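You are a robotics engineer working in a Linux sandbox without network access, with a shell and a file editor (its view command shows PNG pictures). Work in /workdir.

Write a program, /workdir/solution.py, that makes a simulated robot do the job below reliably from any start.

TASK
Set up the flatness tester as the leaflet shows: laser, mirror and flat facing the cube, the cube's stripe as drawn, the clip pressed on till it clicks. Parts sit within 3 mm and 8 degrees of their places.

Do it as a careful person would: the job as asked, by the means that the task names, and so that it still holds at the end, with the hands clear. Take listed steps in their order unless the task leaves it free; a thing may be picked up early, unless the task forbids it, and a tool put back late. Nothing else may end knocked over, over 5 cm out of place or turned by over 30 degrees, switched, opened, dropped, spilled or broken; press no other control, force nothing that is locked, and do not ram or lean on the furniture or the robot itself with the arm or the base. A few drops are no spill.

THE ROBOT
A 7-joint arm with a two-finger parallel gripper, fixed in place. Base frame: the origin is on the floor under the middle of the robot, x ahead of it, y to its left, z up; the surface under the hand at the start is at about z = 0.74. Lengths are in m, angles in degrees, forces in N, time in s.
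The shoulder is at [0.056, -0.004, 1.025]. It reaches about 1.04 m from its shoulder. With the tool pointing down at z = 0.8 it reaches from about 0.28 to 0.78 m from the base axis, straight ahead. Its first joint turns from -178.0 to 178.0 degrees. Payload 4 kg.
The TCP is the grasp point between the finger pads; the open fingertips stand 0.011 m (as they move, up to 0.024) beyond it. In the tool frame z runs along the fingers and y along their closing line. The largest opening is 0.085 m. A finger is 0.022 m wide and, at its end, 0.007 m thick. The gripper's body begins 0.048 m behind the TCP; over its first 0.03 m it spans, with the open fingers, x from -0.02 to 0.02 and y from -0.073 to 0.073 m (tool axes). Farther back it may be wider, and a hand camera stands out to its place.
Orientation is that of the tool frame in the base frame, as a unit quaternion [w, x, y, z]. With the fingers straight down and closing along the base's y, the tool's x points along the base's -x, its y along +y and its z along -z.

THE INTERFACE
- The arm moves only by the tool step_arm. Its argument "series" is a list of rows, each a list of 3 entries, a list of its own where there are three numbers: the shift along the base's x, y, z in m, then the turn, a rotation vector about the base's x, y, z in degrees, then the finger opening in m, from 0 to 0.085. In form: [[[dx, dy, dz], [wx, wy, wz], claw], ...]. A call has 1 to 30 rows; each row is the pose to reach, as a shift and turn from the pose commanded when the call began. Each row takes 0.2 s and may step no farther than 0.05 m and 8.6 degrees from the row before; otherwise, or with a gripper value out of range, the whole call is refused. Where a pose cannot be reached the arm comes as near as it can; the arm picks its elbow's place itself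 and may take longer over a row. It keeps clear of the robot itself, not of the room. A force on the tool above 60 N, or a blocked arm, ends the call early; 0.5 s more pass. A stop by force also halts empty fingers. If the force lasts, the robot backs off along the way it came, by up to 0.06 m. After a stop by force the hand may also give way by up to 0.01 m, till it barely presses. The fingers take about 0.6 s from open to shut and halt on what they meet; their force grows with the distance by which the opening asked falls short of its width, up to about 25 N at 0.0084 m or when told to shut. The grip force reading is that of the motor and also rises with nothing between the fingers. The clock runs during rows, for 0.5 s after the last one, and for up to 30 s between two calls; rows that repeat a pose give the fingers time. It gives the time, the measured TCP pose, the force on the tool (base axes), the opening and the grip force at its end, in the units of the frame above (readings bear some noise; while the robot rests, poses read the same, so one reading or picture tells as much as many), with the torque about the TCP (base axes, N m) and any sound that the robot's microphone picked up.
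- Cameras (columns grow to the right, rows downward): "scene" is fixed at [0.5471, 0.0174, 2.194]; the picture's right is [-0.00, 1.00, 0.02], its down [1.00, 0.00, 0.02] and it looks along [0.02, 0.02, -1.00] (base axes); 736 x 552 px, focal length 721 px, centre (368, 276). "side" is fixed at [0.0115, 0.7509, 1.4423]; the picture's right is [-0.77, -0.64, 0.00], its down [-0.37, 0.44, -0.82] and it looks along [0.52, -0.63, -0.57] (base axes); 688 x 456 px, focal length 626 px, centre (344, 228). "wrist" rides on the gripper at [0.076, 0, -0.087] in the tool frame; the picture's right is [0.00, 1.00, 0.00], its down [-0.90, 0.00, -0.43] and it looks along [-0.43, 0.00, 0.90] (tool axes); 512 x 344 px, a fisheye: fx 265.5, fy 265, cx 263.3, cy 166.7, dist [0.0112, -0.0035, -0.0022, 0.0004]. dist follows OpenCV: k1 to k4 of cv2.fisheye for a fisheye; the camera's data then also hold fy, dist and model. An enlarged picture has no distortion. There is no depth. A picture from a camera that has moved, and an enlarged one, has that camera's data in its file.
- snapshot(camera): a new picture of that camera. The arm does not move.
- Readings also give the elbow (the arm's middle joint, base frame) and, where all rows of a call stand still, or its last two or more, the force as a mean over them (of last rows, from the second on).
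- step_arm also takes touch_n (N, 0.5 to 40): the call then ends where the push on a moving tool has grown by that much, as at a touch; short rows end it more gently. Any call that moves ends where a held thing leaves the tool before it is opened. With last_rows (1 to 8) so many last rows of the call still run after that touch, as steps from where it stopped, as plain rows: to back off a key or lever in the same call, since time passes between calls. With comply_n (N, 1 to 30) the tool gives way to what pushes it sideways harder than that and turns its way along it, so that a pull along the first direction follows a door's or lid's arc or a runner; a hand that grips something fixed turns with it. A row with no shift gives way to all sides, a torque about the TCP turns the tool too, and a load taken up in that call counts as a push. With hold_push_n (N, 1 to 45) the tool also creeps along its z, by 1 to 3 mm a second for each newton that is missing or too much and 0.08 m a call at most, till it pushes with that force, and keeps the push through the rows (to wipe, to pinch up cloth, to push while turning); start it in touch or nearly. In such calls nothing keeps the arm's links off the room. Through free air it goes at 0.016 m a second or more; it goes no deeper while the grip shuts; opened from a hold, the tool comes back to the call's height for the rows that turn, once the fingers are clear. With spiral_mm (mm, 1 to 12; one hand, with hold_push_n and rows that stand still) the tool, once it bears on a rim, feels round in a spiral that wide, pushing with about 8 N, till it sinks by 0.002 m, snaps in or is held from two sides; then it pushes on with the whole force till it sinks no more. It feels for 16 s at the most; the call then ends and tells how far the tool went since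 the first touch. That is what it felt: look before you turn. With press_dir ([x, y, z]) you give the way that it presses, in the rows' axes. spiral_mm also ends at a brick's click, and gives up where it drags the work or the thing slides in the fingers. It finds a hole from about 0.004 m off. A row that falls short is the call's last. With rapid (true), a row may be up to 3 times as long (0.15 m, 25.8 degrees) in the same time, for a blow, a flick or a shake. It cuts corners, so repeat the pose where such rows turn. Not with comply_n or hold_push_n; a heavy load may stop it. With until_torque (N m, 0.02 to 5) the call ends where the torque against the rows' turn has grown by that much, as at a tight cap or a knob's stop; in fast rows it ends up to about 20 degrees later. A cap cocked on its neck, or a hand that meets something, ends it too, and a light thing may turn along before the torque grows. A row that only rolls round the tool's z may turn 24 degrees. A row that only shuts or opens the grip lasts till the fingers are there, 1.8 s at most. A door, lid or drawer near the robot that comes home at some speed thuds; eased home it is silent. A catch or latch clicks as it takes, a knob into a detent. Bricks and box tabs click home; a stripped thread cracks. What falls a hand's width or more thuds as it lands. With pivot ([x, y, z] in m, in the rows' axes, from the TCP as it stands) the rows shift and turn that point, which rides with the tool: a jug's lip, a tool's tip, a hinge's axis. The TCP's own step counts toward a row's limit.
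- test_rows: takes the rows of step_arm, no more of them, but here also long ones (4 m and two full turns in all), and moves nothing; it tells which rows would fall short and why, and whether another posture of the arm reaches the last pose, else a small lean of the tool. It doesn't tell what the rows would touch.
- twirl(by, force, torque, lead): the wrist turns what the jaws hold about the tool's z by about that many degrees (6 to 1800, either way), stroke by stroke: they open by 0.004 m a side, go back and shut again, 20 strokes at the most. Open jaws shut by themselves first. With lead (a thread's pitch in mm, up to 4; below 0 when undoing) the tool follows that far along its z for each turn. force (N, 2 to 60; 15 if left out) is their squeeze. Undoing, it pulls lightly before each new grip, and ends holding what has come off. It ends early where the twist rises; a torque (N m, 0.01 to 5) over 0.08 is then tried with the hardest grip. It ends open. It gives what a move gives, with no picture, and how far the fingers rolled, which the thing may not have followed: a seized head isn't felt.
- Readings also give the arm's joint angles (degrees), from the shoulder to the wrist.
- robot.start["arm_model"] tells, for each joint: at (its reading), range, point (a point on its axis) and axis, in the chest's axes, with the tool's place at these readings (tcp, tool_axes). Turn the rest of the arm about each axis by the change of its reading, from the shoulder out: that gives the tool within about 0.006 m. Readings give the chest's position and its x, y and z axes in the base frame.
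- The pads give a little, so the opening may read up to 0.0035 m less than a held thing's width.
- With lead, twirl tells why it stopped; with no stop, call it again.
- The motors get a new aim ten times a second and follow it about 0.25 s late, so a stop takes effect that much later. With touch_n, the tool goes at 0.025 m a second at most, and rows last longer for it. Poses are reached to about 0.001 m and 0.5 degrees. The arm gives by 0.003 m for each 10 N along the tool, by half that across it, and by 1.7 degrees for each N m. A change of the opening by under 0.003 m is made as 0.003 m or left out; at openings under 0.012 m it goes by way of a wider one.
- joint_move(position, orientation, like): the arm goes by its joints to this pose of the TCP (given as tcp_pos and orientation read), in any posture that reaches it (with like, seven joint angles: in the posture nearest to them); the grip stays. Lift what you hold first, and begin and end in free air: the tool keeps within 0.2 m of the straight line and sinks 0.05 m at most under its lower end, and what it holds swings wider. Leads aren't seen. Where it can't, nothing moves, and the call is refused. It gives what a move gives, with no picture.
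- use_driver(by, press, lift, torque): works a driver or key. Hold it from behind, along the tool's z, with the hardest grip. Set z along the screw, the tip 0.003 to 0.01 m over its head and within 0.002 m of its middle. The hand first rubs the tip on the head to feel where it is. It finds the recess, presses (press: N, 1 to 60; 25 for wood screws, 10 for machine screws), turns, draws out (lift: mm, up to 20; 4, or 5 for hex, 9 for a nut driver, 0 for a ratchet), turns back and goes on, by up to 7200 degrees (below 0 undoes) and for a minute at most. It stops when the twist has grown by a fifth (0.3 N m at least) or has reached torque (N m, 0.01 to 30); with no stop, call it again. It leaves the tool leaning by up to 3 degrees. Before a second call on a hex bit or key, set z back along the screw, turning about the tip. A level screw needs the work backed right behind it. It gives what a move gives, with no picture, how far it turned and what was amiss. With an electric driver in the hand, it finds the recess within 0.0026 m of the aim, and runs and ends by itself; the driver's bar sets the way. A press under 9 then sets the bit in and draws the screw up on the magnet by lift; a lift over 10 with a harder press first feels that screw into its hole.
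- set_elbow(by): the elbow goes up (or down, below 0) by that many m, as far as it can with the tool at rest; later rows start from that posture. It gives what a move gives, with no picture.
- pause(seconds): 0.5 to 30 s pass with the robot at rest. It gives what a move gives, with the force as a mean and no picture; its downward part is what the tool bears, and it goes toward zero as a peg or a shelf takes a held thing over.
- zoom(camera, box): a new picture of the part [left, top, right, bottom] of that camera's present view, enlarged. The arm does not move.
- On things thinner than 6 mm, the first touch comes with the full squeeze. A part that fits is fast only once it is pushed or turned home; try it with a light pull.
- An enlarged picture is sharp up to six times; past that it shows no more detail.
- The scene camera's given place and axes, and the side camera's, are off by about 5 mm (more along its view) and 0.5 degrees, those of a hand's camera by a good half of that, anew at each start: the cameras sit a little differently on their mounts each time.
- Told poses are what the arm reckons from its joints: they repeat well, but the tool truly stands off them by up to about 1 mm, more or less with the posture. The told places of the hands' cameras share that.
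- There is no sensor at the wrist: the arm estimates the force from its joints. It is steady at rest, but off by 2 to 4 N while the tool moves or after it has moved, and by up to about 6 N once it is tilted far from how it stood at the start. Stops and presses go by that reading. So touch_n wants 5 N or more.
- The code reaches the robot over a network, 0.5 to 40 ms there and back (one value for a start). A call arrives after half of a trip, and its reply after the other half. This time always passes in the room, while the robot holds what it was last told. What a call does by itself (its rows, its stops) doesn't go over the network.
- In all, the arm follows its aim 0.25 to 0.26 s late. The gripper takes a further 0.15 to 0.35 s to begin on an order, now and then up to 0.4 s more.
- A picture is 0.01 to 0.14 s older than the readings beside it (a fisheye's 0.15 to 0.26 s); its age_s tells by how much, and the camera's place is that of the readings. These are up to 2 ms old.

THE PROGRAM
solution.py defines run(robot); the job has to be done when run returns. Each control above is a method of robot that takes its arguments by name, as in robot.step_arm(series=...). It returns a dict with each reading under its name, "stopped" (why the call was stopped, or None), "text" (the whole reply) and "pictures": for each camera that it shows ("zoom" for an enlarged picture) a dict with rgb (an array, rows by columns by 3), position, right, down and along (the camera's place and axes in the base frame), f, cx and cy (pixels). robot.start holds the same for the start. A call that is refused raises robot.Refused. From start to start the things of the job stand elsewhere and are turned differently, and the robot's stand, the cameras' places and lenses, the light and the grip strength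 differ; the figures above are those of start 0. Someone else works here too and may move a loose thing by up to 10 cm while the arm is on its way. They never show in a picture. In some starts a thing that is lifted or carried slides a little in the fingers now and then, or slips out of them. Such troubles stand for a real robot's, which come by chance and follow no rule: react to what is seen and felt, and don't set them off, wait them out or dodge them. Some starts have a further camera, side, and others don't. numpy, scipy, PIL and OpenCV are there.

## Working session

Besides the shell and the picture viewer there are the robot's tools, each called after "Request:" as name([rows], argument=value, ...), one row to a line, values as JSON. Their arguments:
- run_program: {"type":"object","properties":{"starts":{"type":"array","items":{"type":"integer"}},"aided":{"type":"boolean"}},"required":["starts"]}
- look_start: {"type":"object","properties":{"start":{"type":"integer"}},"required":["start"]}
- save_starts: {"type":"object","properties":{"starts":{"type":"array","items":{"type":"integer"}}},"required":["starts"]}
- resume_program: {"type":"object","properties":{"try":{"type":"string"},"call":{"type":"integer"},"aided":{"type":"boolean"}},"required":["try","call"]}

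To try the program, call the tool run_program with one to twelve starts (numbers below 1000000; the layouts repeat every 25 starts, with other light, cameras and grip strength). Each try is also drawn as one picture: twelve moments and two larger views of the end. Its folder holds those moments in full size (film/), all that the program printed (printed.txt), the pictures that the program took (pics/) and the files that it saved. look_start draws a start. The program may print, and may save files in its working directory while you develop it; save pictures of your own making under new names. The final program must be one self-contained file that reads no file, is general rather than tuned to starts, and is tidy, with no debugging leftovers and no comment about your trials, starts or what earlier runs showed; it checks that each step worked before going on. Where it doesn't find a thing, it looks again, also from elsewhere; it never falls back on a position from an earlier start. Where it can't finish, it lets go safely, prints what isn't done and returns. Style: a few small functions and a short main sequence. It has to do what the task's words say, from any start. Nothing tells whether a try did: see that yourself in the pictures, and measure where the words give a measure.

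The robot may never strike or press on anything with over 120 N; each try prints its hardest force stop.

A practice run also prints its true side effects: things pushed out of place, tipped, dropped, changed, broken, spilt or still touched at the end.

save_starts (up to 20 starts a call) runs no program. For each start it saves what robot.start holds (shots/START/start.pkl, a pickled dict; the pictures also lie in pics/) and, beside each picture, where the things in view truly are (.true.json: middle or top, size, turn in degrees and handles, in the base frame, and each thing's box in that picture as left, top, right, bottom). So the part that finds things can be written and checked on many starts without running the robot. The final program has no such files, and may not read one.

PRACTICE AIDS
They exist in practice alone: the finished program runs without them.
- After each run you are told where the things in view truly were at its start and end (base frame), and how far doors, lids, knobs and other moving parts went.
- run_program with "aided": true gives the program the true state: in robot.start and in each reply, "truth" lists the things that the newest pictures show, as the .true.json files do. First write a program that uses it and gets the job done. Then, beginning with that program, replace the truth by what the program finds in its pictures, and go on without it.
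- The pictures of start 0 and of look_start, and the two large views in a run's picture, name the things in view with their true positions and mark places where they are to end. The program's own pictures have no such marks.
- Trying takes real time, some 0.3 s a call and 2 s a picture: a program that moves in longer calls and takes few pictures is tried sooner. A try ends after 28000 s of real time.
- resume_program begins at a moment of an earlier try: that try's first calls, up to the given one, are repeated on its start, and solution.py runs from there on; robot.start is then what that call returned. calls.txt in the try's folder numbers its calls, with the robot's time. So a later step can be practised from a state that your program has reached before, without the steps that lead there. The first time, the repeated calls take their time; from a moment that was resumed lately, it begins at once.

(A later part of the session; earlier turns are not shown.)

```bash
cd /workdir; cat src/g_task.py
```

```text
# ---------------------------------------------------------------- finding things

# The tool's heading, pitch and distance for the looks at the board.
BOARD_LOOKS = (90, 20, .24), (90, 0, .12), (180, 30, .2), (180, 0, .12), (270, 0, .12), (270, 20, .24)


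class Scout:
    """Finds and measures the things on the bench with the hand camera."""

    def __init__(self, robot):
        self.arm, self.bench = Arm(robot), Bench()
        self.held, self.in_hand, self.edges, self.surveys = None, None, None, 0

    def hand(self):
        width = self.arm.reply['grip_width']
        return hand_points(*sorted((width, self.arm.opening or width)))

    def travel(self, goal):
        load = [carry(self.in_hand, self.held.shape.points[::3])] if self.held else []
        self.arm.travel(goal, self.bench.ground(), np.vstack([self.hand(), *load]))

    def straighten(self):
        """Brings the arm back to its usual posture, well above the bench."""
        with suppress(Trouble):
            self.travel(HOME)
        self.arm.untwist([HOME, *STATIONS[3:7]])

    def go(self, goal):
        self.travel(goal)
        if self.arm.twisted(limit=100):
            self.straighten()
            self.travel(goal)

    def face(self, point, distance, like=None):
        like = tool_pose(point, tool_angles(self.arm.pose)[0]) if like is None else like
        self.go(viewpoint(point, distance, like, self.bench.ground(), self.hand()))

    def frame_up(self, shape, pose, margin):
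        corners = carry(pose, shape.corners)
        return self.arm.zoom(np.vstack([corners + step for step in box(*[(-margin, margin)] * 3)]))

    def look(self, part, like=None, distance=.075, margin=.006):
        self.face(part.centre(), distance, like)
        return self.frame_up(part.shape, part.pose, margin)

    def look_around(self, point):
        views, point = [], np.r_[point[:2], TABLE + .02]
        for heading in (120, 180, 240):
            self.face(point, .17, tool_pose(point, bearing(point) + heading))
            views.append(self.arm.zoom(point + ring((0, 0, 0), .16)))
        return Finder(views, self.bench, point)

    def locate(self, part, view, turns=range(-8, 9, 4), span=.008):
        """Measures a part that lies about where it is thought to; tells whether it is there."""
        shape, others = part.shape, self.bench.things(part)
        guesses = [nudged(part.pose, turn=UP * turn, about=shape.middle) for turn in turns]
        pose = measure(view, shape, guesses, span, LYING, others)
        if agreement(view, shape, pose, others) > .68:
            leaning = fit(view, shape, pose, LOOSE, others, .0015)
        else:
            leaning = measure_leaning(view, shape, pose, span, others)
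        better = evidence(view, shape, leaning, others) > 1.15 * max(evidence(view, shape, pose, others), 0) + CLEARLY
        if better and (shape is not BLOCK or lean(leaning) < 2):
            pose = leaning
        score = agreement(view, shape, pose, others)
        there = believed(score, pose, part.pose, shape.middle) and self.bench.vacant(part, pose)
        if there:
            part.pose = pose
        return there

    def identify(self, part):
        """Looks from several sides: tells whether this part lies at its pose, and settles which way round."""
        shape, others, twins = part.shape, self.bench.things(part), part.shape.twins()
        natural, across = bearing(part.centre()) + 135, np.degrees(np.arctan2(part.pose[1, 1], part.pose[0, 1]))
        heading = natural + wrap(4 * (across + 45 - natural)) / 4
        tally, best = 10. * (np.arange(len(twins)) == 0), 0
        if part.up is not None:
            tally += 300 * (part.pose @ twins)[:, 2, :3] @ part.up
        for n, turn in enumerate((0, 90, 180, -90)):
            view = self.look(part, tool_pose((0, 0, 0), heading + turn), margin=.012)
            there = self.locate(part, view) if n else self.locate(part, view, range(0, 360, 6), .014)
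            if not there or not (n or self.match_colour(part, view)):
                return False
            rivals = part.pose @ inv(twins[best]) @ twins
            tally += [evidence(view, shape, fit(view, shape, rival, LYING / 10, others, 0), others) for rival in rivals]
            best = tally.argmax()
            part.pose, part.unsure = rivals[best], (tally > tally[best] - CLEARLY).sum() > 1
            if n and not part.unsure:
                break
        return True

    def match_colour(self, part, view):
        """Tells whether the part has the colour it should, and turns its pose so that the colour is at its +x end."""
        for way in (part.pose, part.pose @ spin(180)):
            if part.colour in (None, colour(view, part.shape, way, self.bench.things(part))):
                part.pose = way
                return True
        return False

    def leads(self, part, overview):
        """Poses in which a lost part may lie, the likeliest first; looks for more only when asked for them."""
        sides = part.sides if part.up is None else [part.up]
        spotted = (overview.slotted(part) or overview.leads(part, sides)) if overview else []
        yield from spotted[:1]
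        if spotted or part.last_seen is not None:
            point = carry(spotted[0], part.shape.middle) if part.last_seen is None else part.last_seen
            nearby = self.look_around(point)
            yield from nearby.slotted(part)
            yield from nearby.leads(part, sides)[:2]
            yield from spotted[1:]
            part.up = None
            if part.host and part.host.pose is not None and norm((part.goals()[0][:3, 3] - point)[:2]) < .06:
                yield raised(part.goals()[0], part.depth / 3)
            yield from nearby.leads(part, part.sides)
            yield from nearby.leads(part, part.sides, .025)
        if overview:
            yield from overview.leads(part, part.sides)

    def find(self, part, overview):
        for pose in self.leads(part, overview):
            found = False
            try:
                part.pose = pose
                found = self.identify(part)
            finally:
                part.pose = part.pose if found else None
            if found:
                return
        raise Trouble(f'the {part.name} was not found')

    def sight_board(self, guesses, span, like=None, distance=.2):
        """Looks at the whole board; gives the camera's pose and the board's, or None if it isn't there."""
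        board = self.bench.board
        view, others = self.look(board, like, distance), self.bench.things(board)
        searched = measure(view, BOARD, guesses, span, 2 * LOOSE, others)
        unmoved = fit(view, BOARD, board.pose, 2 * LOOSE, others, .007)
        pose = max(searched, unmoved, key=lambda rival: evidence(view, BOARD, rival, others))
        return (view.pose, pose) if agreement(view, BOARD, pose, others) > .68 else None

    def board_is_there(self):
        pose = self.bench.board.pose
        if pose is None:
            return False
        aside = tool_pose((0, 0, 0), tool_angles(self.arm.pose)[0] + 90)
        sighting = self.sight_board([pose], .015) or self.sight_board([pose], .015, aside, .24)
        if sighting is None:
            return False
        return norm(carry(sighting[1], BOARD.corners) - carry(pose, BOARD.corners), axis=1).max() < .007

    def find_board(self, views):
        """Finds the board, and from several looks at it, how the camera really sits on the hand."""
        board, sightings = self.bench.board, []
        places = box((.45, .7), (-.25, 0, .25), [TABLE])
        found = hunt(views, BOARD, [spin(yaw) for yaw in range(0, 360, 5)], places, .14)
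        self.bench.shift(board, ranked(views, board, found[:6], ())[0])
        for heading, pitch, distance in BOARD_LOOKS:
            guesses = [board.pose @ spin(turn + way) for turn in (-1.5, 0, 1.5) for way in (0, 180)]
            like = tool_pose((0, 0, 0), bearing(board.centre()) + heading, pitch)
            sighting = self.sight_board(guesses, .012 if sightings else .035, like, distance)
            if sighting:
                sightings.append(sighting)
                self.bench.shift(board, levelled(sighting[1], BOARD.middle))
        if len(sightings) < 4:
            raise Trouble('the board was not found')
        fix, pose = camera_error(sightings)
        self.bench.shift(board, pose)
        self.arm.mount = self.arm.mount @ fix
        return [View(view.picture, view.pose @ fix, view.blinds) for view in views]

    def survey(self, board_known):
        """Takes pictures of the whole bench, each time from slightly other places."""
        views, aside = [], spin((0, 5, -5)[self.surveys % 3])
        self.surveys += 1
        for pose in STATIONS:
            self.go(aside @ pose)
            views.append(self.arm.snapshot())
        views = views if board_known else self.find_board(views)
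        self.edges = edge_heights(views)
        self.bench.map_clutter(self.edges)
        return Finder(views, self.bench)

    def take_stock(self, near):
        """Checks the things near a point, or without one those on the whole bench, and finds those that are lost."""
        bench, board_known = self.bench, self.board_is_there()
        overview = None if board_known and near is not None else self.survey(board_known)
        things = sorted((bench.block, *bench.parts), key=lambda part: SEARCH_ORDER.index(part.shape))
        for part in things:
            if part.pose is not None and (overview or norm((part.centre() - near)[:2]) < .11):
                if not self.locate(part, self.look(part)):
                    part.lose()
        for part in things:
            if part.pose is None:
                self.find(part, overview)
                if overview:
                    bench.map_clutter(self.edges)
        if not bench.table_top.any():
            bench.map_table()
        for part in bench.parts:
            part.check_place()


# ---------------------------------------------------------------- the job

HOVER = .028                                         # above the rim, where a part is lined up with its place
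FIRM = 40                                            # the hardest push on the clip, in newtons


class Job(Scout):
    """Moves the parts to their places."""

    def __init__(self, robot):
        super().__init__(robot)
        self.grasp_sets, self.taken_from = {}, None

    def grasps(self, part):
        if part.shape not in self.grasp_sets:
            self.grasp_sets[part.shape] = Grasps(part)
        return self.grasp_sets[part.shape]

    def plan(self, part):
        """The grasp to use, if any, the pose to take the part to, and whether that is its place or only a free spot."""
        grasps, ground = self.grasps(part), self.bench.ground(part)

        def direct(start, beat):
            choice = (beat, None, None)
            for goal in part.goals():
                cost, k = grasps.best([start, goal], ground, self.arm.pose, choice[0])
                choice = choice if k is None else (cost, k, goal)
            return choice

        best = (*direct(part.pose, np.inf), True)
        if best[0] > 8:
            for spot in self.bench.free_spots(part, part.centre()):
                rest = direct(spot, 14)[0] + 6 - 3 * spot[2, 2]
                cost, k = grasps.best([part.pose, spot], ground, self.arm.pose, best[0] - rest)
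                best = best if k is None else (cost + rest, k, spot, False)
        return best[1:]

    def push(self, part):
        """Pushes a part that can't be gripped where it lies into the open."""
        arm, stroke = self.arm, plan_push(part, self.bench.ground(), self.bench.ground(part))
        if stroke is None:
            raise Trouble(f'there is no room to grip the {part.name}')
        start, way = stroke
        arm.grip(0)
        self.go(raised(start, .04))
        if not arm.slide(start, step=.005, touch_n=8):
            arm.slide(nudged(start, way * (PUSH + RUN_UP / 2)), step=.005, touch_n=10)
            part.pose = nudged(part.pose, way * PUSH)
            arm.slide(nudged(arm.pose, -way * RUN_UP / 2))
        arm.slide(raised(arm.pose, .06), step=.015)
        arm.opening = .085
        part.lose()
        self.find(part, None)

    def take_hold(self, part, k):
        """Shuts the fingers on a part, which sets it level if it sits in its place; gives its pose in the hand."""
        def gripped():
            return levelled(part.pose, part.shape.middle) if part.fitted else part.pose

        arm, grasps = self.arm, self.grasps(part)
        width, tool = grasps.widths[grasps.axes[k]], gripped() @ grasps.poses[k]
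        opening = arm.opening = min(width + 2 * MARGIN, .085)
        lowest = carry(tool, grasps.points[grasps.axes[k]])[:, 2].min()
        self.go(raised(tool, carry(part.pose, part.shape.corners)[:, 2].max() + .008 - lowest))
        if not self.locate(part, self.frame_up(part.shape, part.pose, .006)):
            raise Trouble(f'the {part.name} is not where it was')
        pose = gripped()
        tool = pose @ grasps.poses[k]
        arm.slide(raised(tool, arm.pose[2, 3] - tool[2, 3]))
        if arm.slide(tool, step=.005, touch_n=10):
            grasps.shun(k)
            raise Trouble(f'the fingers met something at the {part.name}')
        in_hand = inv(arm.pose) @ pose
        if not -.0045 < arm.grip(0) - width < .002:
            arm.grip(opening)
            grasps.shun(k)
            raise Trouble(f'the fingers missed the {part.name}')
        part.pose = pose
        return in_hand

    def let_go(self):
        self.arm.grip(self.arm.reply['grip_width'] + 2 * MARGIN + .001)
        self.arm.slide(raised(self.arm.aim, .024), step=.013)

    def pick(self, part, k):
        self.in_hand = self.take_hold(part, k)
        self.held, self.taken_from = part, part.pose
        part.lose()
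        if self.arm.slide(raised(self.arm.aim, .02), step=.011):
            raise Trouble(f'the {part.name} did not come up')

    def tool_for(self, pose):
        """The tool pose that brings what is held to this pose."""
        tool = pose @ inv(self.in_hand)
        if not in_range(tool) or self.bench.ground().overlap(carry(tool, self.hand()), 0) > .001:
            raise Trouble(f'the {self.held.name} has slid too far in the fingers')
        return tool

    def measure_held(self, view):
        """Measures how the part sits in the fingers; tells whether that worked."""
        shape, fingers = self.held.shape, view.blinds[0][0]
        view = View(view.picture, inv(self.arm.pose) @ view.pose, [(fingers, np.eye(4))])
        sight = unit(carry(self.in_hand, shape.middle) - view.eye)

        def best(turns, slack):
            guesses = [nudged(self.in_hand, sight * depth, Y * turn, shape.middle)
                       for turn in turns for depth in np.arange(-.003, .016, .003)]
            return measure(view, shape, guesses, (.002, .014), slack, normal=sight)

        slid, turned = best([0], SLIDING), best(range(-45, 46, 5), SWIVELLING)
        pose = turned if evidence(view, shape, turned) > evidence(view, shape, slid) + CLEARLY else slid
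        seen = believed(agreement(view, shape, pose), pose, self.in_hand, shape.middle)
        if seen:
            self.in_hand = pose
        return seen

    def line_up(self, goal):
        """Holds the part over its place, measures both, and gives the place anew."""
        part, host = self.held, self.held.host
        on_host = inv(host.pose) @ goal
        self.go(raised(goal, part.depth + HOVER) @ inv(self.in_hand))
        around = carry(goal, box((-.03, .03), (-.03, .03), [0]))
        view = self.arm.zoom(np.vstack([carry(self.arm.pose @ self.in_hand, 1.2 * part.shape.corners), around]))
        if not self.measure_held(view):
            raise Trouble(f'the {part.name} is not in the hand as it was')
        others = [*self.bench.things(host), (part.shape, self.arm.pose @ self.in_hand)]
        if host.shape is BOARD:
            slack = np.r_[.003, .003, .0005, .03, .03, .3]
            pose = measure(view, BOARD_CLOSE, [host.pose], .006, slack, others, focus=(goal[:3, 3], .045))
            score = agreement(view, BOARD_CLOSE, pose, others) * (evidence(view, BOARD, pose, others) > -8)
        else:
            pose = measure(view, host.shape, [host.pose], .006, LYING / 3, others)
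            score = agreement(view, host.shape, pose, others)
        if not believed(score, pose, host.pose, on_host[:3, 3]):
            raise Trouble(f'the {host.name} is not where it was')
        self.bench.shift(host, levelled(pose, about=on_host[:3, 3]))
        return host.pose @ on_host

    def insert(self, goal):
        """Lowers the part into its place. If it meets the rim, aims nearer or farther along the line of sight."""
        arm, part = self.arm, self.held
        for nearer in (0, .0012, -.0012, .0024, -.0024):
            goal = self.line_up(goal)
            tool = self.tool_for(nudged(goal, nearer * np.cross(UP, arm.pose[:3, 1])))
            if arm.slide(raised(tool, part.depth + .004)):
                raise Trouble(f'the {part.name} did not get to its place')
            if 'left the tool' in (arm.slide(raised(tool, -.0015), step=.002, touch_n=8) or ''):
                raise Trouble(f'the {part.name} slipped out')
            if arm.pose[2, 3] - tool[2, 3] < max(.003, part.depth / 4):
                return self.release(goal)
            arm.slide(raised(arm.pose, part.depth), step=.008)
        raise Trouble(f'the {part.name} will not go in')

    def set_down(self, spot):
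        self.go(raised(spot, .025) @ inv(self.in_hand))
        self.measure_held(self.frame_up(self.held.shape, self.arm.pose @ self.in_hand, .01))
        self.lower(spot, self.tool_for(spot))

    def lower(self, spot, tool):
        self.go(raised(tool, .02))
        self.arm.slide(raised(tool, -.002), step=.003, touch_n=8)
        self.release(spot)

    def put_down(self):
        """Lays what is held on a free spot, in whichever way suits the grip."""
        spots, ground = np.array(self.bench.free_spots(self.held, self.arm.pose[:3, 3])), self.bench.ground()
        self.measure_held(self.frame_up(self.held.shape, self.arm.pose @ self.in_hand, .01))
        tools = spots @ inv(self.in_hand)
        costs = effort(tools) + [crowding(ground, points) for points in carry(tools, self.hand())]
        costs += 3 - 3 * spots[:, 2, 2] + .3 * (1 - tools[:, :3, 0] @ self.arm.pose[:3, 0])
        hanging = tool_pose(spots[0][:3, 3], 180) @ self.in_hand
        anyhow = raised(hanging, TABLE - carry(hanging, self.held.shape.corners)[:, 2].min())
        spot = spots[costs.argmin()] if np.isfinite(costs.min()) else anyhow
        self.lower(spot, spot @ inv(self.in_hand))

    def release(self, pose):
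        part, self.held = self.held, None
        part.pose = self.taken_from
        self.bench.shift(part, pose)
        self.let_go()

    def inspect(self, part):
        """Sees that a part still sits in its place; gives the picture."""
        view = self.look(part)
        if not (self.locate(part, view) and part.check_place()):
            part.fitted = False
            raise Trouble(f'the {part.name} has left its place')
        return view

    def install(self, part):
        """Takes a part to its place, by way of a free spot if need be, and sees that it sits there."""
        for _ in range(6):
            k, target, final = self.plan(part)
            if k is None:
                self.push(part)
                continue
            self.pick(part, k)
            (self.insert if final else self.set_down)(target)
            part.up = None
            if not (self.identify(part) if part.unsure else self.locate(part, self.look(part))):
                raise Trouble(f'the {part.name} did not stay where it was put')
            if part.check_place(tilt=5):
                return
        raise Trouble(f'the {part.name} is not in its place')

    def roll(self, laser):
        """Measures how far the laser has rolled in its cradle."""
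        view, flat = self.inspect(laser), levelled(laser.pose, LASER.middle)
        rolled = [nudged(flat, turn=flat[:3, 0] * roll, about=LASER.middle) for roll in range(-32, 33, 4)]
        laser.pose = measure(view, LASER, rolled, .004, LOOSE / 2, self.bench.things(laser))
        return lean(laser.pose)

    def level(self, laser):
        """The laser can roll in its cradle. A squeeze sets it level; left leaning slightly on a wall, it stays so."""
        grasps = self.grasps(laser)
        deep = (grasps.axes == 1) & (carry(grasps.poses, UP[None] * tip_length(.024))[:, 0, 2] < .005)
        for side in (-1, 1) * 5:
            if self.roll(laser) < 4:
                return
            flat = levelled(laser.pose, LASER.middle)
            k = grasps.best([flat], self.bench.ground(laser), self.arm.pose, among=deep)[1]
            if k is None:
                break
            in_hand = self.take_hold(laser, k)
            self.arm.slide(laser.pose @ frame(Y * side * .0007, X * side * -1.5) @ inv(in_hand))
            self.let_go()
        if self.roll(laser) > 7:
            laser.fitted = False
            raise Trouble('the laser does not lie level')

    def press(self, clip):
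        """Pushes the clip down with the shut fingertips till it clicks."""
        arm, ground = self.arm, self.bench.ground()
        arm.grip(0)
        top = carry(clip.pose, UP * clip.shape.high[2])
        tools = np.array([tool_pose(top, heading, pitch) @ frame((.01 * np.sign(pitch), 0, -tip_length(0)))
                          for heading in range(0, 360, 15) for pitch in range(-40, 41, 10)])
        room = [crowding(ground, points) for points in carry(raised(tools, .006), self.hand())]
        costs = 2 * effort(tools) + room + .3 * (1 - tools[:, :3, 0] @ arm.pose[:3, 0])
        if np.isinf(costs.min()):
            raise Trouble('there is no room to press the clip')
        tool = tools[costs.argmin()]
        self.go(raised(tool, .012))
        arm.slide(raised(tool, -.003), step=.002, touch_n=6)
        for _ in range(14):
            if arm.clicked or norm(arm.reply['force']) > FIRM or arm.pose[2, 3] < tool[2, 3] - .008:
                break
            arm.slide(raised(arm.aim, -.003))
        arm.slide(raised(tool, .03), step=.01)
        arm.grip(.085)
        self.inspect(clip)
        if not arm.clicked:
            raise Trouble('the clip has not clicked home')

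    def assemble(self):
        """Does the steps that are still to do, then looks each part over once more."""
        for part in self.bench.parts:
            locked_in = self.arm.clicked and part.shape in (LASER, CLIP)
            if not part.fitted and not locked_in:
                self.install(part)
            if part.shape is CLIP and not self.arm.clicked:
                self.press(part)
        self.level(next(part for part in self.bench.parts if part.shape is LASER))
        for part in self.bench.parts:
            self.inspect(part)
        if not self.board_is_there():
            raise Trouble('the board is not where it was')

    def free_hand(self):
        """Gets the hand empty, open and clear, with the arm in its usual posture."""
        arm = self.arm
        for _ in range(2):
            arm.slide(raised(arm.pose, max(TABLE + .14 - arm.pose[2, 3], 0)), step=.015)
            if self.held and arm.grip(0) < .003:
                self.held.last_seen, self.held.up, self.held = arm.pose[:3, 3], None, None
        if arm.twisted():
            self.straighten()
        if self.held:
            self.put_down()
        arm.opening = .085

    def undone(self):
        parts = [f'{part.name} in its place' for part in self.bench.parts if not part.fitted]
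        return parts + ['clip clicked'] * (not self.arm.clicked)

    def work(self):
        """Tells whether the job got done. After a trouble it looks again nearby, every third time all over."""
        trouble_at, failures = None, 0
        for _ in range(24):
            to_do, stocked = len(self.undone()), False
            try:
                self.free_hand()
                self.take_stock(trouble_at)
                stocked = True
                self.assemble()
                return True
            except (Trouble, self.arm.robot.Refused) as trouble:
                print(f'Looking again: {trouble}')
                failures = 1 if len(self.undone()) < to_do else failures + 1
                trouble_at = self.arm.pose[:3, 3] if stocked and failures % 3 else None
        return False

    def draw_back(self):
        try:
            self.free_hand()
            self.go(HOME)
        except (Trouble, self.arm.robot.Refused) as trouble:
            print(f'Could not draw back: {trouble}')


def run(robot):
    job = Job(robot)
    done = job.work()
    job.draw_back()
    print('The flatness tester is set up.' if done else 'Not done: ' + ', '.join(job.undone() or ['the last check']))
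```

```bash
cd /workdir; cat src/d_motion.py src/e_bench.py src/f_survey.py
```

```text
# ---------------------------------------------------------------- the arm

def work_frame(scene):
    """The work frame in the base frame. The work lies where the fixed camera is aimed."""
    eye, along = np.array(scene['position']), np.array(scene['along'])
    return nudged(np.eye(4), turn=UP * bearing(eye + along * (TABLE - eye[2]) / along[2]), about=SHOULDER)


class Arm:
    """The robot's moves and pictures, in terms of poses."""

    def __init__(self, robot):
        self.robot, self.opening, self.clicked = robot, .085, False
        self.to_base, self.lens = work_frame(robot.start['pictures']['scene']), robot.start['pictures']['wrist']
        self.read(robot.start)
        self.mount = inv(self.to_base @ self.pose) @ camera_pose(self.lens)

    def read(self, reply):
        self.reply = reply
        self.clicked |= bool(re.search('heard.*(snap|click)', reply['text']))
        w, x, y, z = reply['orientation']
        turn = Rotation.from_quat([x, y, z, w]).as_rotvec(degrees=True)
        self.pose = self.aim = inv(self.to_base) @ frame(reply['tcp_pos'], turn)
        return reply

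    def follow(self, poses, **options):
        """One call through these poses; gives why it was stopped, if it was."""
        rows = [[*((self.to_base[:3, :3] @ v).tolist() for v in gap(self.aim, pose)), self.opening] for pose in poses]
        stopped = self.read(self.robot.step_arm(series=rows, **options))['stopped']
        shift, turn = gap(self.pose, poses[-1])
        if not stopped and norm(self.reply['force']) > 8:
            self.aim = poses[-1]
        elif not stopped and norm(shift) < .003 and norm(turn) < 1.5:
            self.aim = nudged(self.pose, .7 * shift, .7 * turn)     # the arm rests a little off its aim
        return stopped

    def slide(self, goal, step=.02, **options):
        """A short straight move."""
        shift, turn = gap(self.aim, goal)
        n = int(min(max(norm(shift) / step, norm(turn) / 6) + 1, 29))
        return self.follow([nudged(self.aim, shift * k / n, turn * k / n) for k in range(1, n + 1)] + [goal], **options)

    def grip(self, opening):
        self.opening = float(np.clip(opening, 0, .085))
        self.follow([self.aim] * 2)
        return self.reply['grip_width']

    def leg(self, start, goal, roll):
        """Rows from one pose to another that turn the way the wrist, now at `roll`, can go."""
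        a, b = tool_angles(start), tool_angles(goal)
        expected = posture(goal)[2] - roll + bearing(goal[:3, 3]) - bearing(start[:3, 3])
        turn = np.r_[expected + wrap(b[0] - a[0] - expected), b[1:] - a[1:]]
        shift = goal[:3, 3] - start[:3, 3]
        n = int(max(norm(shift) / .042, norm(turn) / 7.5)) + 1
        return [tool_pose(start[:3, 3] + shift * k / n, *(a + turn * k / n)) for k in range(1, n + 1)]

    def route(self, goal, ground, points, radius, upright, lowest):
        """Up, across at the `lowest` height or above, and down, turning no farther out than `radius`, if so asked
        with the fingers straight down. Gives a cost and the rows."""
        def midway(pose):
            out = (pose[:3, 3] - SHOULDER) * (1, 1, 0)
            pose = tool_pose(pose[:3, 3], tool_angles(pose)[0]) if upright else pose
            return nudged(pose, -unit(out) * max(norm(out) - radius, 0))

        def rows(height):
            corners = self.pose, midway(self.pose), midway(goal), goal
            stops = [self.pose, *(drawn_in(raised(pose, height - pose[2, 3])) for pose in corners), goal]
            rolls = [self.reply['joint angles'][6]] * 3 + [posture(stop)[2] for stop in stops[3:]]
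            legs = [self.leg(a, b, roll) for a, b, roll in zip(stops, stops[1:], rolls) if norm(a - b) > 1e-4]
            return sum(legs, []) or [goal]

        level = np.array(rows(TABLE))
        swept = carry(level, points)
        rise = np.maximum(ground.overlap(swept, .016), TABLE + .035 - swept[..., 2].min(1))
        height = max(max(level[:, 2, 3] + rise) + .012, lowest)
        path = rows(height)
        reach, bend, _ = posture(np.array(path))
        out_of_range = 2 * (reach.max() > .732) + 2 * (bend.max() > 116)
        straight = max(50 - bend.min(), 0) / 100 + max(20 - bend.min(), 0) / 20           # a straight wrist may flip
        return height + .002 * len(path) + out_of_range + straight, path

    def travel(self, goal, ground, points):
        """Goes to a pose, keeping these points of the hand and its load clear of the ground."""
        low, high = sorted((self.pose[2, 3], goal[2, 3]))
        ways = itertools.product((1, .64, .56, .48), (False, True), (low, high) if high > low + .05 else [low])
        path = min((self.route(goal, ground, points, *way) for way in ways), key=lambda route: route[0])[1]
        while path:
            leg, path = path[:29], path[29:]
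            stopped = self.follow(leg + leg[-1:] * (not path))
            shift, turn = gap(self.pose, leg[-1])
            if stopped or norm(shift) > .004 or norm(turn) > 2.5:
                raise Trouble(stopped or 'the arm fell short')

    def twisted(self, limit=45):
        joints = self.reply['joint angles']
        return abs(joints[2]) > limit or joints[5] < 0

    def untwist(self, goals):
        """Goes by the joints to one of these poses in free air, in the posture that the planning takes for granted."""
        for goal in self.to_base @ np.array(goals):
            x, y, z, w = Rotation.from_matrix(goal[:3, :3]).as_quat()
            like = [float(bearing(goal[:3, 3])), 10, 0, 90, 0, 50, float(posture(goal)[2])]
            with suppress(self.robot.Refused):
                self.read(self.robot.joint_move(position=goal[:3, 3].tolist(), orientation=[w, x, y, z], like=like))
            if not self.twisted():
                return

    def fingers(self):
        width = self.reply['grip_width']
        return Shape(finger_boxes(width + .002, width), step=50), self.pose

    def view(self, picture):
        return View(picture, self.pose @ self.mount, [self.fingers()])

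    def snapshot(self):
        return self.view(self.robot.snapshot(camera='wrist')['pictures']['wrist'])

    def zoom(self, points):
        """An enlarged picture of the hand camera that takes in these points."""
        pixels = View(self.lens, self.pose @ self.mount).project(points)
        size = np.array(self.lens['rgb'].shape[1::-1])
        half = np.clip(np.ptp(pixels, axis=0).max() / 2 + 3, 43, 150)
        middle = np.clip((pixels.min(0) + pixels.max(0)) / 2, half, size - half)
        reply = self.robot.zoom(camera='wrist', box=np.r_[middle - half, middle + half].tolist())
        return self.view(reply['pictures']['zoom'])


# ---------------------------------------------------------------- the bench

class Bench:
    """What is known of the things on the bench."""

    def __init__(self):
        self.board, self.block = Part('board', BOARD), Part('slotted block', BLOCK, sides=(UP,))
        self.parts = leaflet_steps(self.board)
        self.clutter = np.full(Ground.SIZE, TABLE + .07, np.float32)
        self.table_top = np.zeros(Ground.SIZE, np.uint8)

    def things(self, *but):
        return [(p.shape, p.pose) for p in (self.board, self.block, *self.parts) if p.pose is not None and p not in but]

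    def heights(self, *but):
        solids = [carry(pose, solid) for shape, pose in self.things(*but) for solid in shape.solids]
        if self.board.pose is not None:
            solids += [carry(self.board.pose, ring(pin + UP * 24, 3, n=6) / 1000) for pin in PINS]
        heights = np.full(Ground.SIZE, TABLE, np.float32)
        for solid in sorted(solids, key=lambda solid: solid[:, 2].max()):
            footprint = cv2.convexHull(Ground.cells(solid)[:, ::-1].astype(np.int32))
            cv2.fillConvexPoly(heights, footprint, max(solid[:, 2].max(), TABLE))
        return heights

    def ground(self, *but):
        return Ground(np.maximum(self.heights(*but), self.clutter))

    def map_clutter(self, edges):
        """Takes the edges that the known things don't account for, filled in, as the rest of what stands here."""
        known = self.heights()
        beside = cv2.dilate(known, Ground.disc(.014))
        for operation, radius in ((cv2.MORPH_CLOSE, .035), (cv2.MORPH_OPEN, .004)):
            own = (beside > TABLE + .001) & (edges < beside + .025)
            in_midair = (known > TABLE + .001) & (edges > known + .06)
            rest = np.where(own | in_midair, np.float32(TABLE), edges)
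            edges = cv2.morphologyEx(rest, operation, Ground.disc(radius))
        self.clutter = edges

    def map_table(self):
        """Notes where there surely is table: under the things, and between them."""
        covered = np.argwhere(self.heights() > TABLE + .001)
        cv2.fillConvexPoly(self.table_top, cv2.convexHull(covered[:, ::-1].astype(np.int32)), 1)

    def floor(self, point):
        """The height of the table, the board or the block under a point."""
        low = np.array([[*point[:2], TABLE + .008]])
        return max([TABLE + thing.shape.high[2] for thing in (self.board, self.block)
                    if thing.pose is not None and thing.shape.contains(carry(inv(thing.pose), low))[0]], default=TABLE)

    def vacant(self, part, pose):
        """Whether a part could lie so without being sunk in the table or in something else."""
        points = carry(pose, part.shape.inside)
        taken = [shape.contains(carry(inv(at), points)) for shape, at in self.things(part)]
        return np.any([points[:, 2] < TABLE, *taken], 0).mean() < .33

    def free_spots(self, part, near):
        """Poses on an open piece of the table, in easy reach, where a part can be gripped afresh."""
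        merit = self.ground(part).openness(TABLE) - norm(Ground.PLACES - near[:2], axis=2) / 30
        merit[(self.table_top == 0) | (norm(Ground.PLACES, axis=2) < .39)] = -1
        x, y = Ground.PLACES[np.unravel_index(merit.argmax(), merit.shape)]
        return [part.shape.resting(up, yaw, (x, y, TABLE)) for up in part.sides for yaw in range(0, 360, 20)]

    def shift(self, part, pose):
        """Gives a part a new pose; what is fitted to it goes along."""
        for rider in self.parts:
            if rider.fitted and rider.host is part:
                self.shift(rider, pose @ inv(part.pose) @ rider.pose)
        part.pose = pose


def station(radius, azimuth, pitch):
    """A tool pose from which the camera looks down on the bench."""
    pose = tool_pose((0, 0, 0), 180 + azimuth, pitch)
    return nudged(pose, carry(spin(azimuth), np.array([radius, 0, TABLE + .4])) - carry(pose, CAMERA))


STATIONS = [station(radius, azimuth, pitch) for radius, pitch, azimuths in (
    (.44, 20, (30, 0, -30)), (.56, 25, (-39, -13, 13, 39)), (.66, 35, (46, 23, 0, -23, -46)),
    (.77, 40, (-45, -27, -9, 9, 27, 45))) for azimuth in azimuths]
HOME = station(.58, 0, 15)


def viewpoint(point, distance, like, ground, hand):
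    """A tool pose, turned much like the given one, that has the point in clear sight beyond the fingers."""
    aims = np.array([tool_pose(point, heading, pitch) for heading in range(0, 360, 10) for pitch in range(-40, 61, 10)])
    backs = np.array([0, .015, .03, .06, .12, .2])
    tools = np.vstack([aims @ frame((-.012, 0, -distance - back)) for back in backs])
    sights = unit(point - carry(tools, CAMERA[None])[:, 0])
    slant = np.degrees(np.arccos(-sights[:, 2]))
    turn = np.degrees(Rotation.from_matrix(tools[:, :3, :3] @ like[:3, :3].T).magnitude())
    blocked = ground.overlap(point - sights[:, None] * np.linspace(.06, .2, 8)[:, None], .016) > 0
    costs = (strain(tools) + turn / 30 + (np.maximum(abs(slant - 30) - 10, 0) / 12) ** 2 + 5 * blocked
             + np.repeat(backs, len(aims)) / .04)
    for k in np.argsort(costs)[:np.isfinite(costs).sum()]:
        if ground.overlap(carry(tools[k], hand), .016) < -.015:
            return tools[k]
    raise Trouble('a place is out of sight')


def camera_error(sightings):
    """From (camera pose, board pose) pairs: the camera's correction that makes them agree, and the board's pose."""
    first = sightings[0][1]

    def unpack(x):
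        return frame(x[:3] / 1000, x[3:6]), spin(x[6], x[7], x[8], TABLE + x[9] / 1000)

    def misfit(x):
        fix, board = unpack(x)
        off = [carry(camera @ fix @ inv(camera) @ seen, BOARD.corners) - carry(board, BOARD.corners)
               for camera, seen in sightings]
        return np.r_[1000 * np.ravel(off), x[:3] / 4, x[3:6], 4 * x[9]]

    start = np.r_[np.zeros(6), np.degrees(np.arctan2(first[1, 0], first[0, 0])), first[:2, 3], 0]
    return unpack(least_squares(misfit, start, loss='soft_l1').x)


# ---------------------------------------------------------------- the survey

SEARCH_ORDER = (BLOCK, FACED_PLATE, CLEAR_PLATE, SEAT, LASER, CRADLE, CUBE, CLIP, HOLDER)    # hardest to mistake first


class Overhead:
    """A view's sharp edges as if seen straight down from its eye, to be laid on the map at any height."""
    PIXEL, SIZE = .0015, 760

    def __init__(self, view):
        self.eye, n = view.eye, self.SIZE
        level = View({'rgb': None, 'f': (self.eye[2] - TABLE) / self.PIXEL, 'cx': n / 2, 'cy': n / 2},
                     frame(self.eye, unit(np.array([1., 1, 0])) * 180))
        source = view.project(self.eye + level.rays(np.dstack(np.mgrid[:n, :n][::-1]))).astype(np.float32)
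        free = np.pad(np.ones(np.array(view.rgb.shape[:2]) - 2, np.uint8), 1)
        for shape, at in view.blinds:
            for solid in shape.solids:
                cv2.fillConvexPoly(free, cv2.convexHull(view.project(carry(at, solid)).astype(np.int32)), 0)
        valid = cv2.remap(cv2.erode(free, np.ones((7, 7))), source, None, cv2.INTER_NEAREST).astype(np.float32)
        slopes = np.dstack(gradients(cv2.remap(view.rgb, source, None, cv2.INTER_LINEAR)))
        sharp = np.maximum(norm(slopes, axis=2) - .9 * norm(cv2.GaussianBlur(slopes, (0, 0), 2.5), axis=2), 0)
        edges = cv2.GaussianBlur(unit(slopes) * (valid * sharp / np.hypot(sharp, .08))[..., None], (0, 0), .6)
        self.layer = np.dstack([edges, dot(edges, edges), valid])

    def placing(self, z):
        """The affine map from the map's cells to the layer's pixels, for things at this height."""
        pixel = self.PIXEL * (self.eye[2] - z) / (self.eye[2] - TABLE)
        origin = (Ground.ORIGIN - self.eye[:2]) / pixel + self.SIZE / 2 - .5
        return np.c_[np.eye(2) * Ground.CELL / pixel, origin[::-1]]


def edge_points(views):
    """Points on the edges of things: where the views agree best when laid over each other at a height."""
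    overheads, points = [Overhead(view) for view in views], []
    for z in TABLE + np.arange(-.003, .28, .003):
        total = np.zeros(Ground.SIZE + (8,), np.float32)
        for overhead in overheads:
            total += cv2.warpAffine(overhead.layer, overhead.placing(z), Ground.SIZE[::-1],
                                    flags=cv2.INTER_LINEAR | cv2.WARP_INVERSE_MAP)
        count = total[..., 7]
        shared = np.einsum('ijk,ijk->ij', total[..., :6], total[..., :6]) - total[..., 6]
        score = cv2.GaussianBlur(shared / (count * (count - 1) + 2), (0, 0), .7) * (count > 2.5)
        cells = np.argwhere(score > .2)
        points.append(np.c_[Ground.ORIGIN + cells * Ground.CELL, np.full(len(cells), z), score[tuple(cells.T)]])
    points = np.vstack(points)
    wins, seen = np.zeros((2, len(points)))
    for overhead in overheads:
        pixels = (points[:, :2] - overhead.eye[:2]) * (overhead.eye[2] - TABLE) / (overhead.eye[2] - points[:, 2:3])
        pixels = tuple(np.clip(pixels / Overhead.PIXEL + Overhead.SIZE / 2, 0, Overhead.SIZE - 1).astype(int).T)
        best = np.zeros((Overhead.SIZE,) * 2, np.float32)
        np.maximum.at(best, pixels, points[:, 3])
        valid = overhead.layer[pixels][:, 7]
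        wins, seen = wins + valid * (points[:, 3] > .88 * cv2.dilate(best, np.ones((3, 3)))[pixels]), seen + valid
    return points[wins >= .42 * seen, :3]


def edge_heights(views):
    """A map of how high the edges of things lie, without stray specks."""
    points = edge_points(views)
    voxels = (*Ground.cells(points).T, np.rint((points[:, 2] - TABLE) / .003).astype(int) + 1)
    filled = np.zeros(Ground.SIZE + (voxels[2].max() + 1,), bool)
    filled[voxels] = True
    line = ndimage.label(filled, np.ones((3, 3, 3)))[0][voxels]
    points, heights = points[np.bincount(line)[line] >= 16], np.full(Ground.SIZE, TABLE, np.float32)
    np.maximum.at(heights, tuple(Ground.cells(points).T), points[:, 2])
    return heights


def best_views(views, point, radius):
    """The views that show the surroundings of a point, the sharpest and fullest first."""
    around, rated = point + ring((0, 0, 0), radius, n=12), []
    for view in views:
        shown = view.shows(view.project(around))
        for shape, at in view.blinds:
            shown &= ~shape.hides(carry(inv(at), around), carry(inv(at), view.eye))
        rated += [(norm(point - view.eye) / shown.mean() ** 2, view)] if shown.mean() > .5 else []
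    return [view for _, view in sorted(rated, key=lambda r: r[0])]


def support(views, part, pose, others):
    """How well the best few views agree with a part's lying about so, and the pose fitted to them."""
    shape = part.shape
    best = best_views(views, carry(pose, shape.middle), shape.radius)[:4]
    if not best:
        return 0., pose
    pose = fit(best[0], shape, pose, LYING, others, shape.radius / 12)
    total = sum(agreement(view, shape, fit(view, shape, pose, LYING / 20, others, 0), others) for view in best)
    coloured = part.colour in [colour(best[0], shape, pose @ spin(turn), others) for turn in (0, 180)]
    return total / (len(best) + .3) + .25 * coloured, pose


def ranked(views, part, poses, others):
    rated = [support(views, part, pose, others) for pose in poses]
    return [pose for _, pose in sorted(rated, key=lambda found: -found[0])]


def hunt(views, shape, rests, places, span, possible=lambda pose: True):
    """Tries resting poses within `span` of each place; gives the best matches, two at a spot at the most."""
    matches, distinct = [], []
    for place in places:
        for view in best_views(views, place + UP * shape.middle[2], shape.radius + span / 2)[:1]:
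            found = search(view, shape, [frame(place) @ rest for rest in rests], span)
            matches += [match for match in found[:8] if possible(match[1])]
    for _, pose in sorted(matches, key=lambda match: -match[0])[:400]:
        if sum(norm(carry(pose, shape.middle) - carry(p, shape.middle)) < .02 for p in distinct) < 2:
            distinct.append(pose)
    return distinct


class Finder:
    """Looks for lost parts in a set of views, all over the bench or only round a point."""

    def __init__(self, views, bench, near=None):
        self.views, self.bench, self.matches = views, bench, {}
        if near is None:
            grid = box(np.arange(.25, 1, .07), np.arange(-.595, .6, .07), [0])
            self.grid = grid[(norm(grid, axis=1) > .28) & (norm(grid, axis=1) < 1.03)]
        else:
            self.grid = near * (1, 1, 0) + box(*[np.arange(-.105, .11, .07)] * 2, [0])

    def lying(self, part, up, lift):
        """Matches for the part with this axis up, `lift` above what is under it."""
        shape, floor, key = part.shape, self.bench.floor, (part.shape, tuple(up), lift)

        def borne(pose):
            return abs(carry(pose, shape.corners)[:, 2].min() - lift - floor(carry(pose, shape.middle))) < .006

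        if key not in self.matches:
            cell = box((-.035, .035), (-.035, .035), [0])
            places = [point + UP * (z + lift) for point in self.grid for z in set(map(floor, point + cell))]
            period = 180 if abs(up[2]) > .99 and 180 in part.turns else 360
            rests = [shape.resting(up, yaw) for yaw in range(0, period, 10)]
            self.matches[key] = hunt(self.views, shape, rests, places, .05, borne)
        return self.matches[key]

    def slotted(self, part):
        """The poses in which a plate may stand in the block, the likeliest first."""
        block = self.bench.block.pose
        if block is None or part.shape not in (FACED_PLATE, CLEAR_PLATE):
            return []
        slots = [block @ frame(slot) for slot in SLOTS if best_views(self.views, carry(block, slot), .03)]
        vacant = [slot for slot in slots if self.bench.vacant(part, slot)]
        return ranked(self.views, part, vacant, self.bench.things(part))

    def leads(self, part, sides, lift=0.):
        """Poses in which the part may lie with one of these axes up, the likeliest first."""
        ground, found = self.bench.ground(part), []
        for poses in (self.lying(part, up, lift) for up in sides):
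            in_the_open = (pose for pose in poses if ground.overlap(carry(pose, part.shape.middle)[None], 0) < .065)
            found += itertools.islice((pose for pose in in_the_open if self.bench.vacant(part, pose)), 16)
        return ranked(self.views, part, found, self.bench.things(part))[:4]
```

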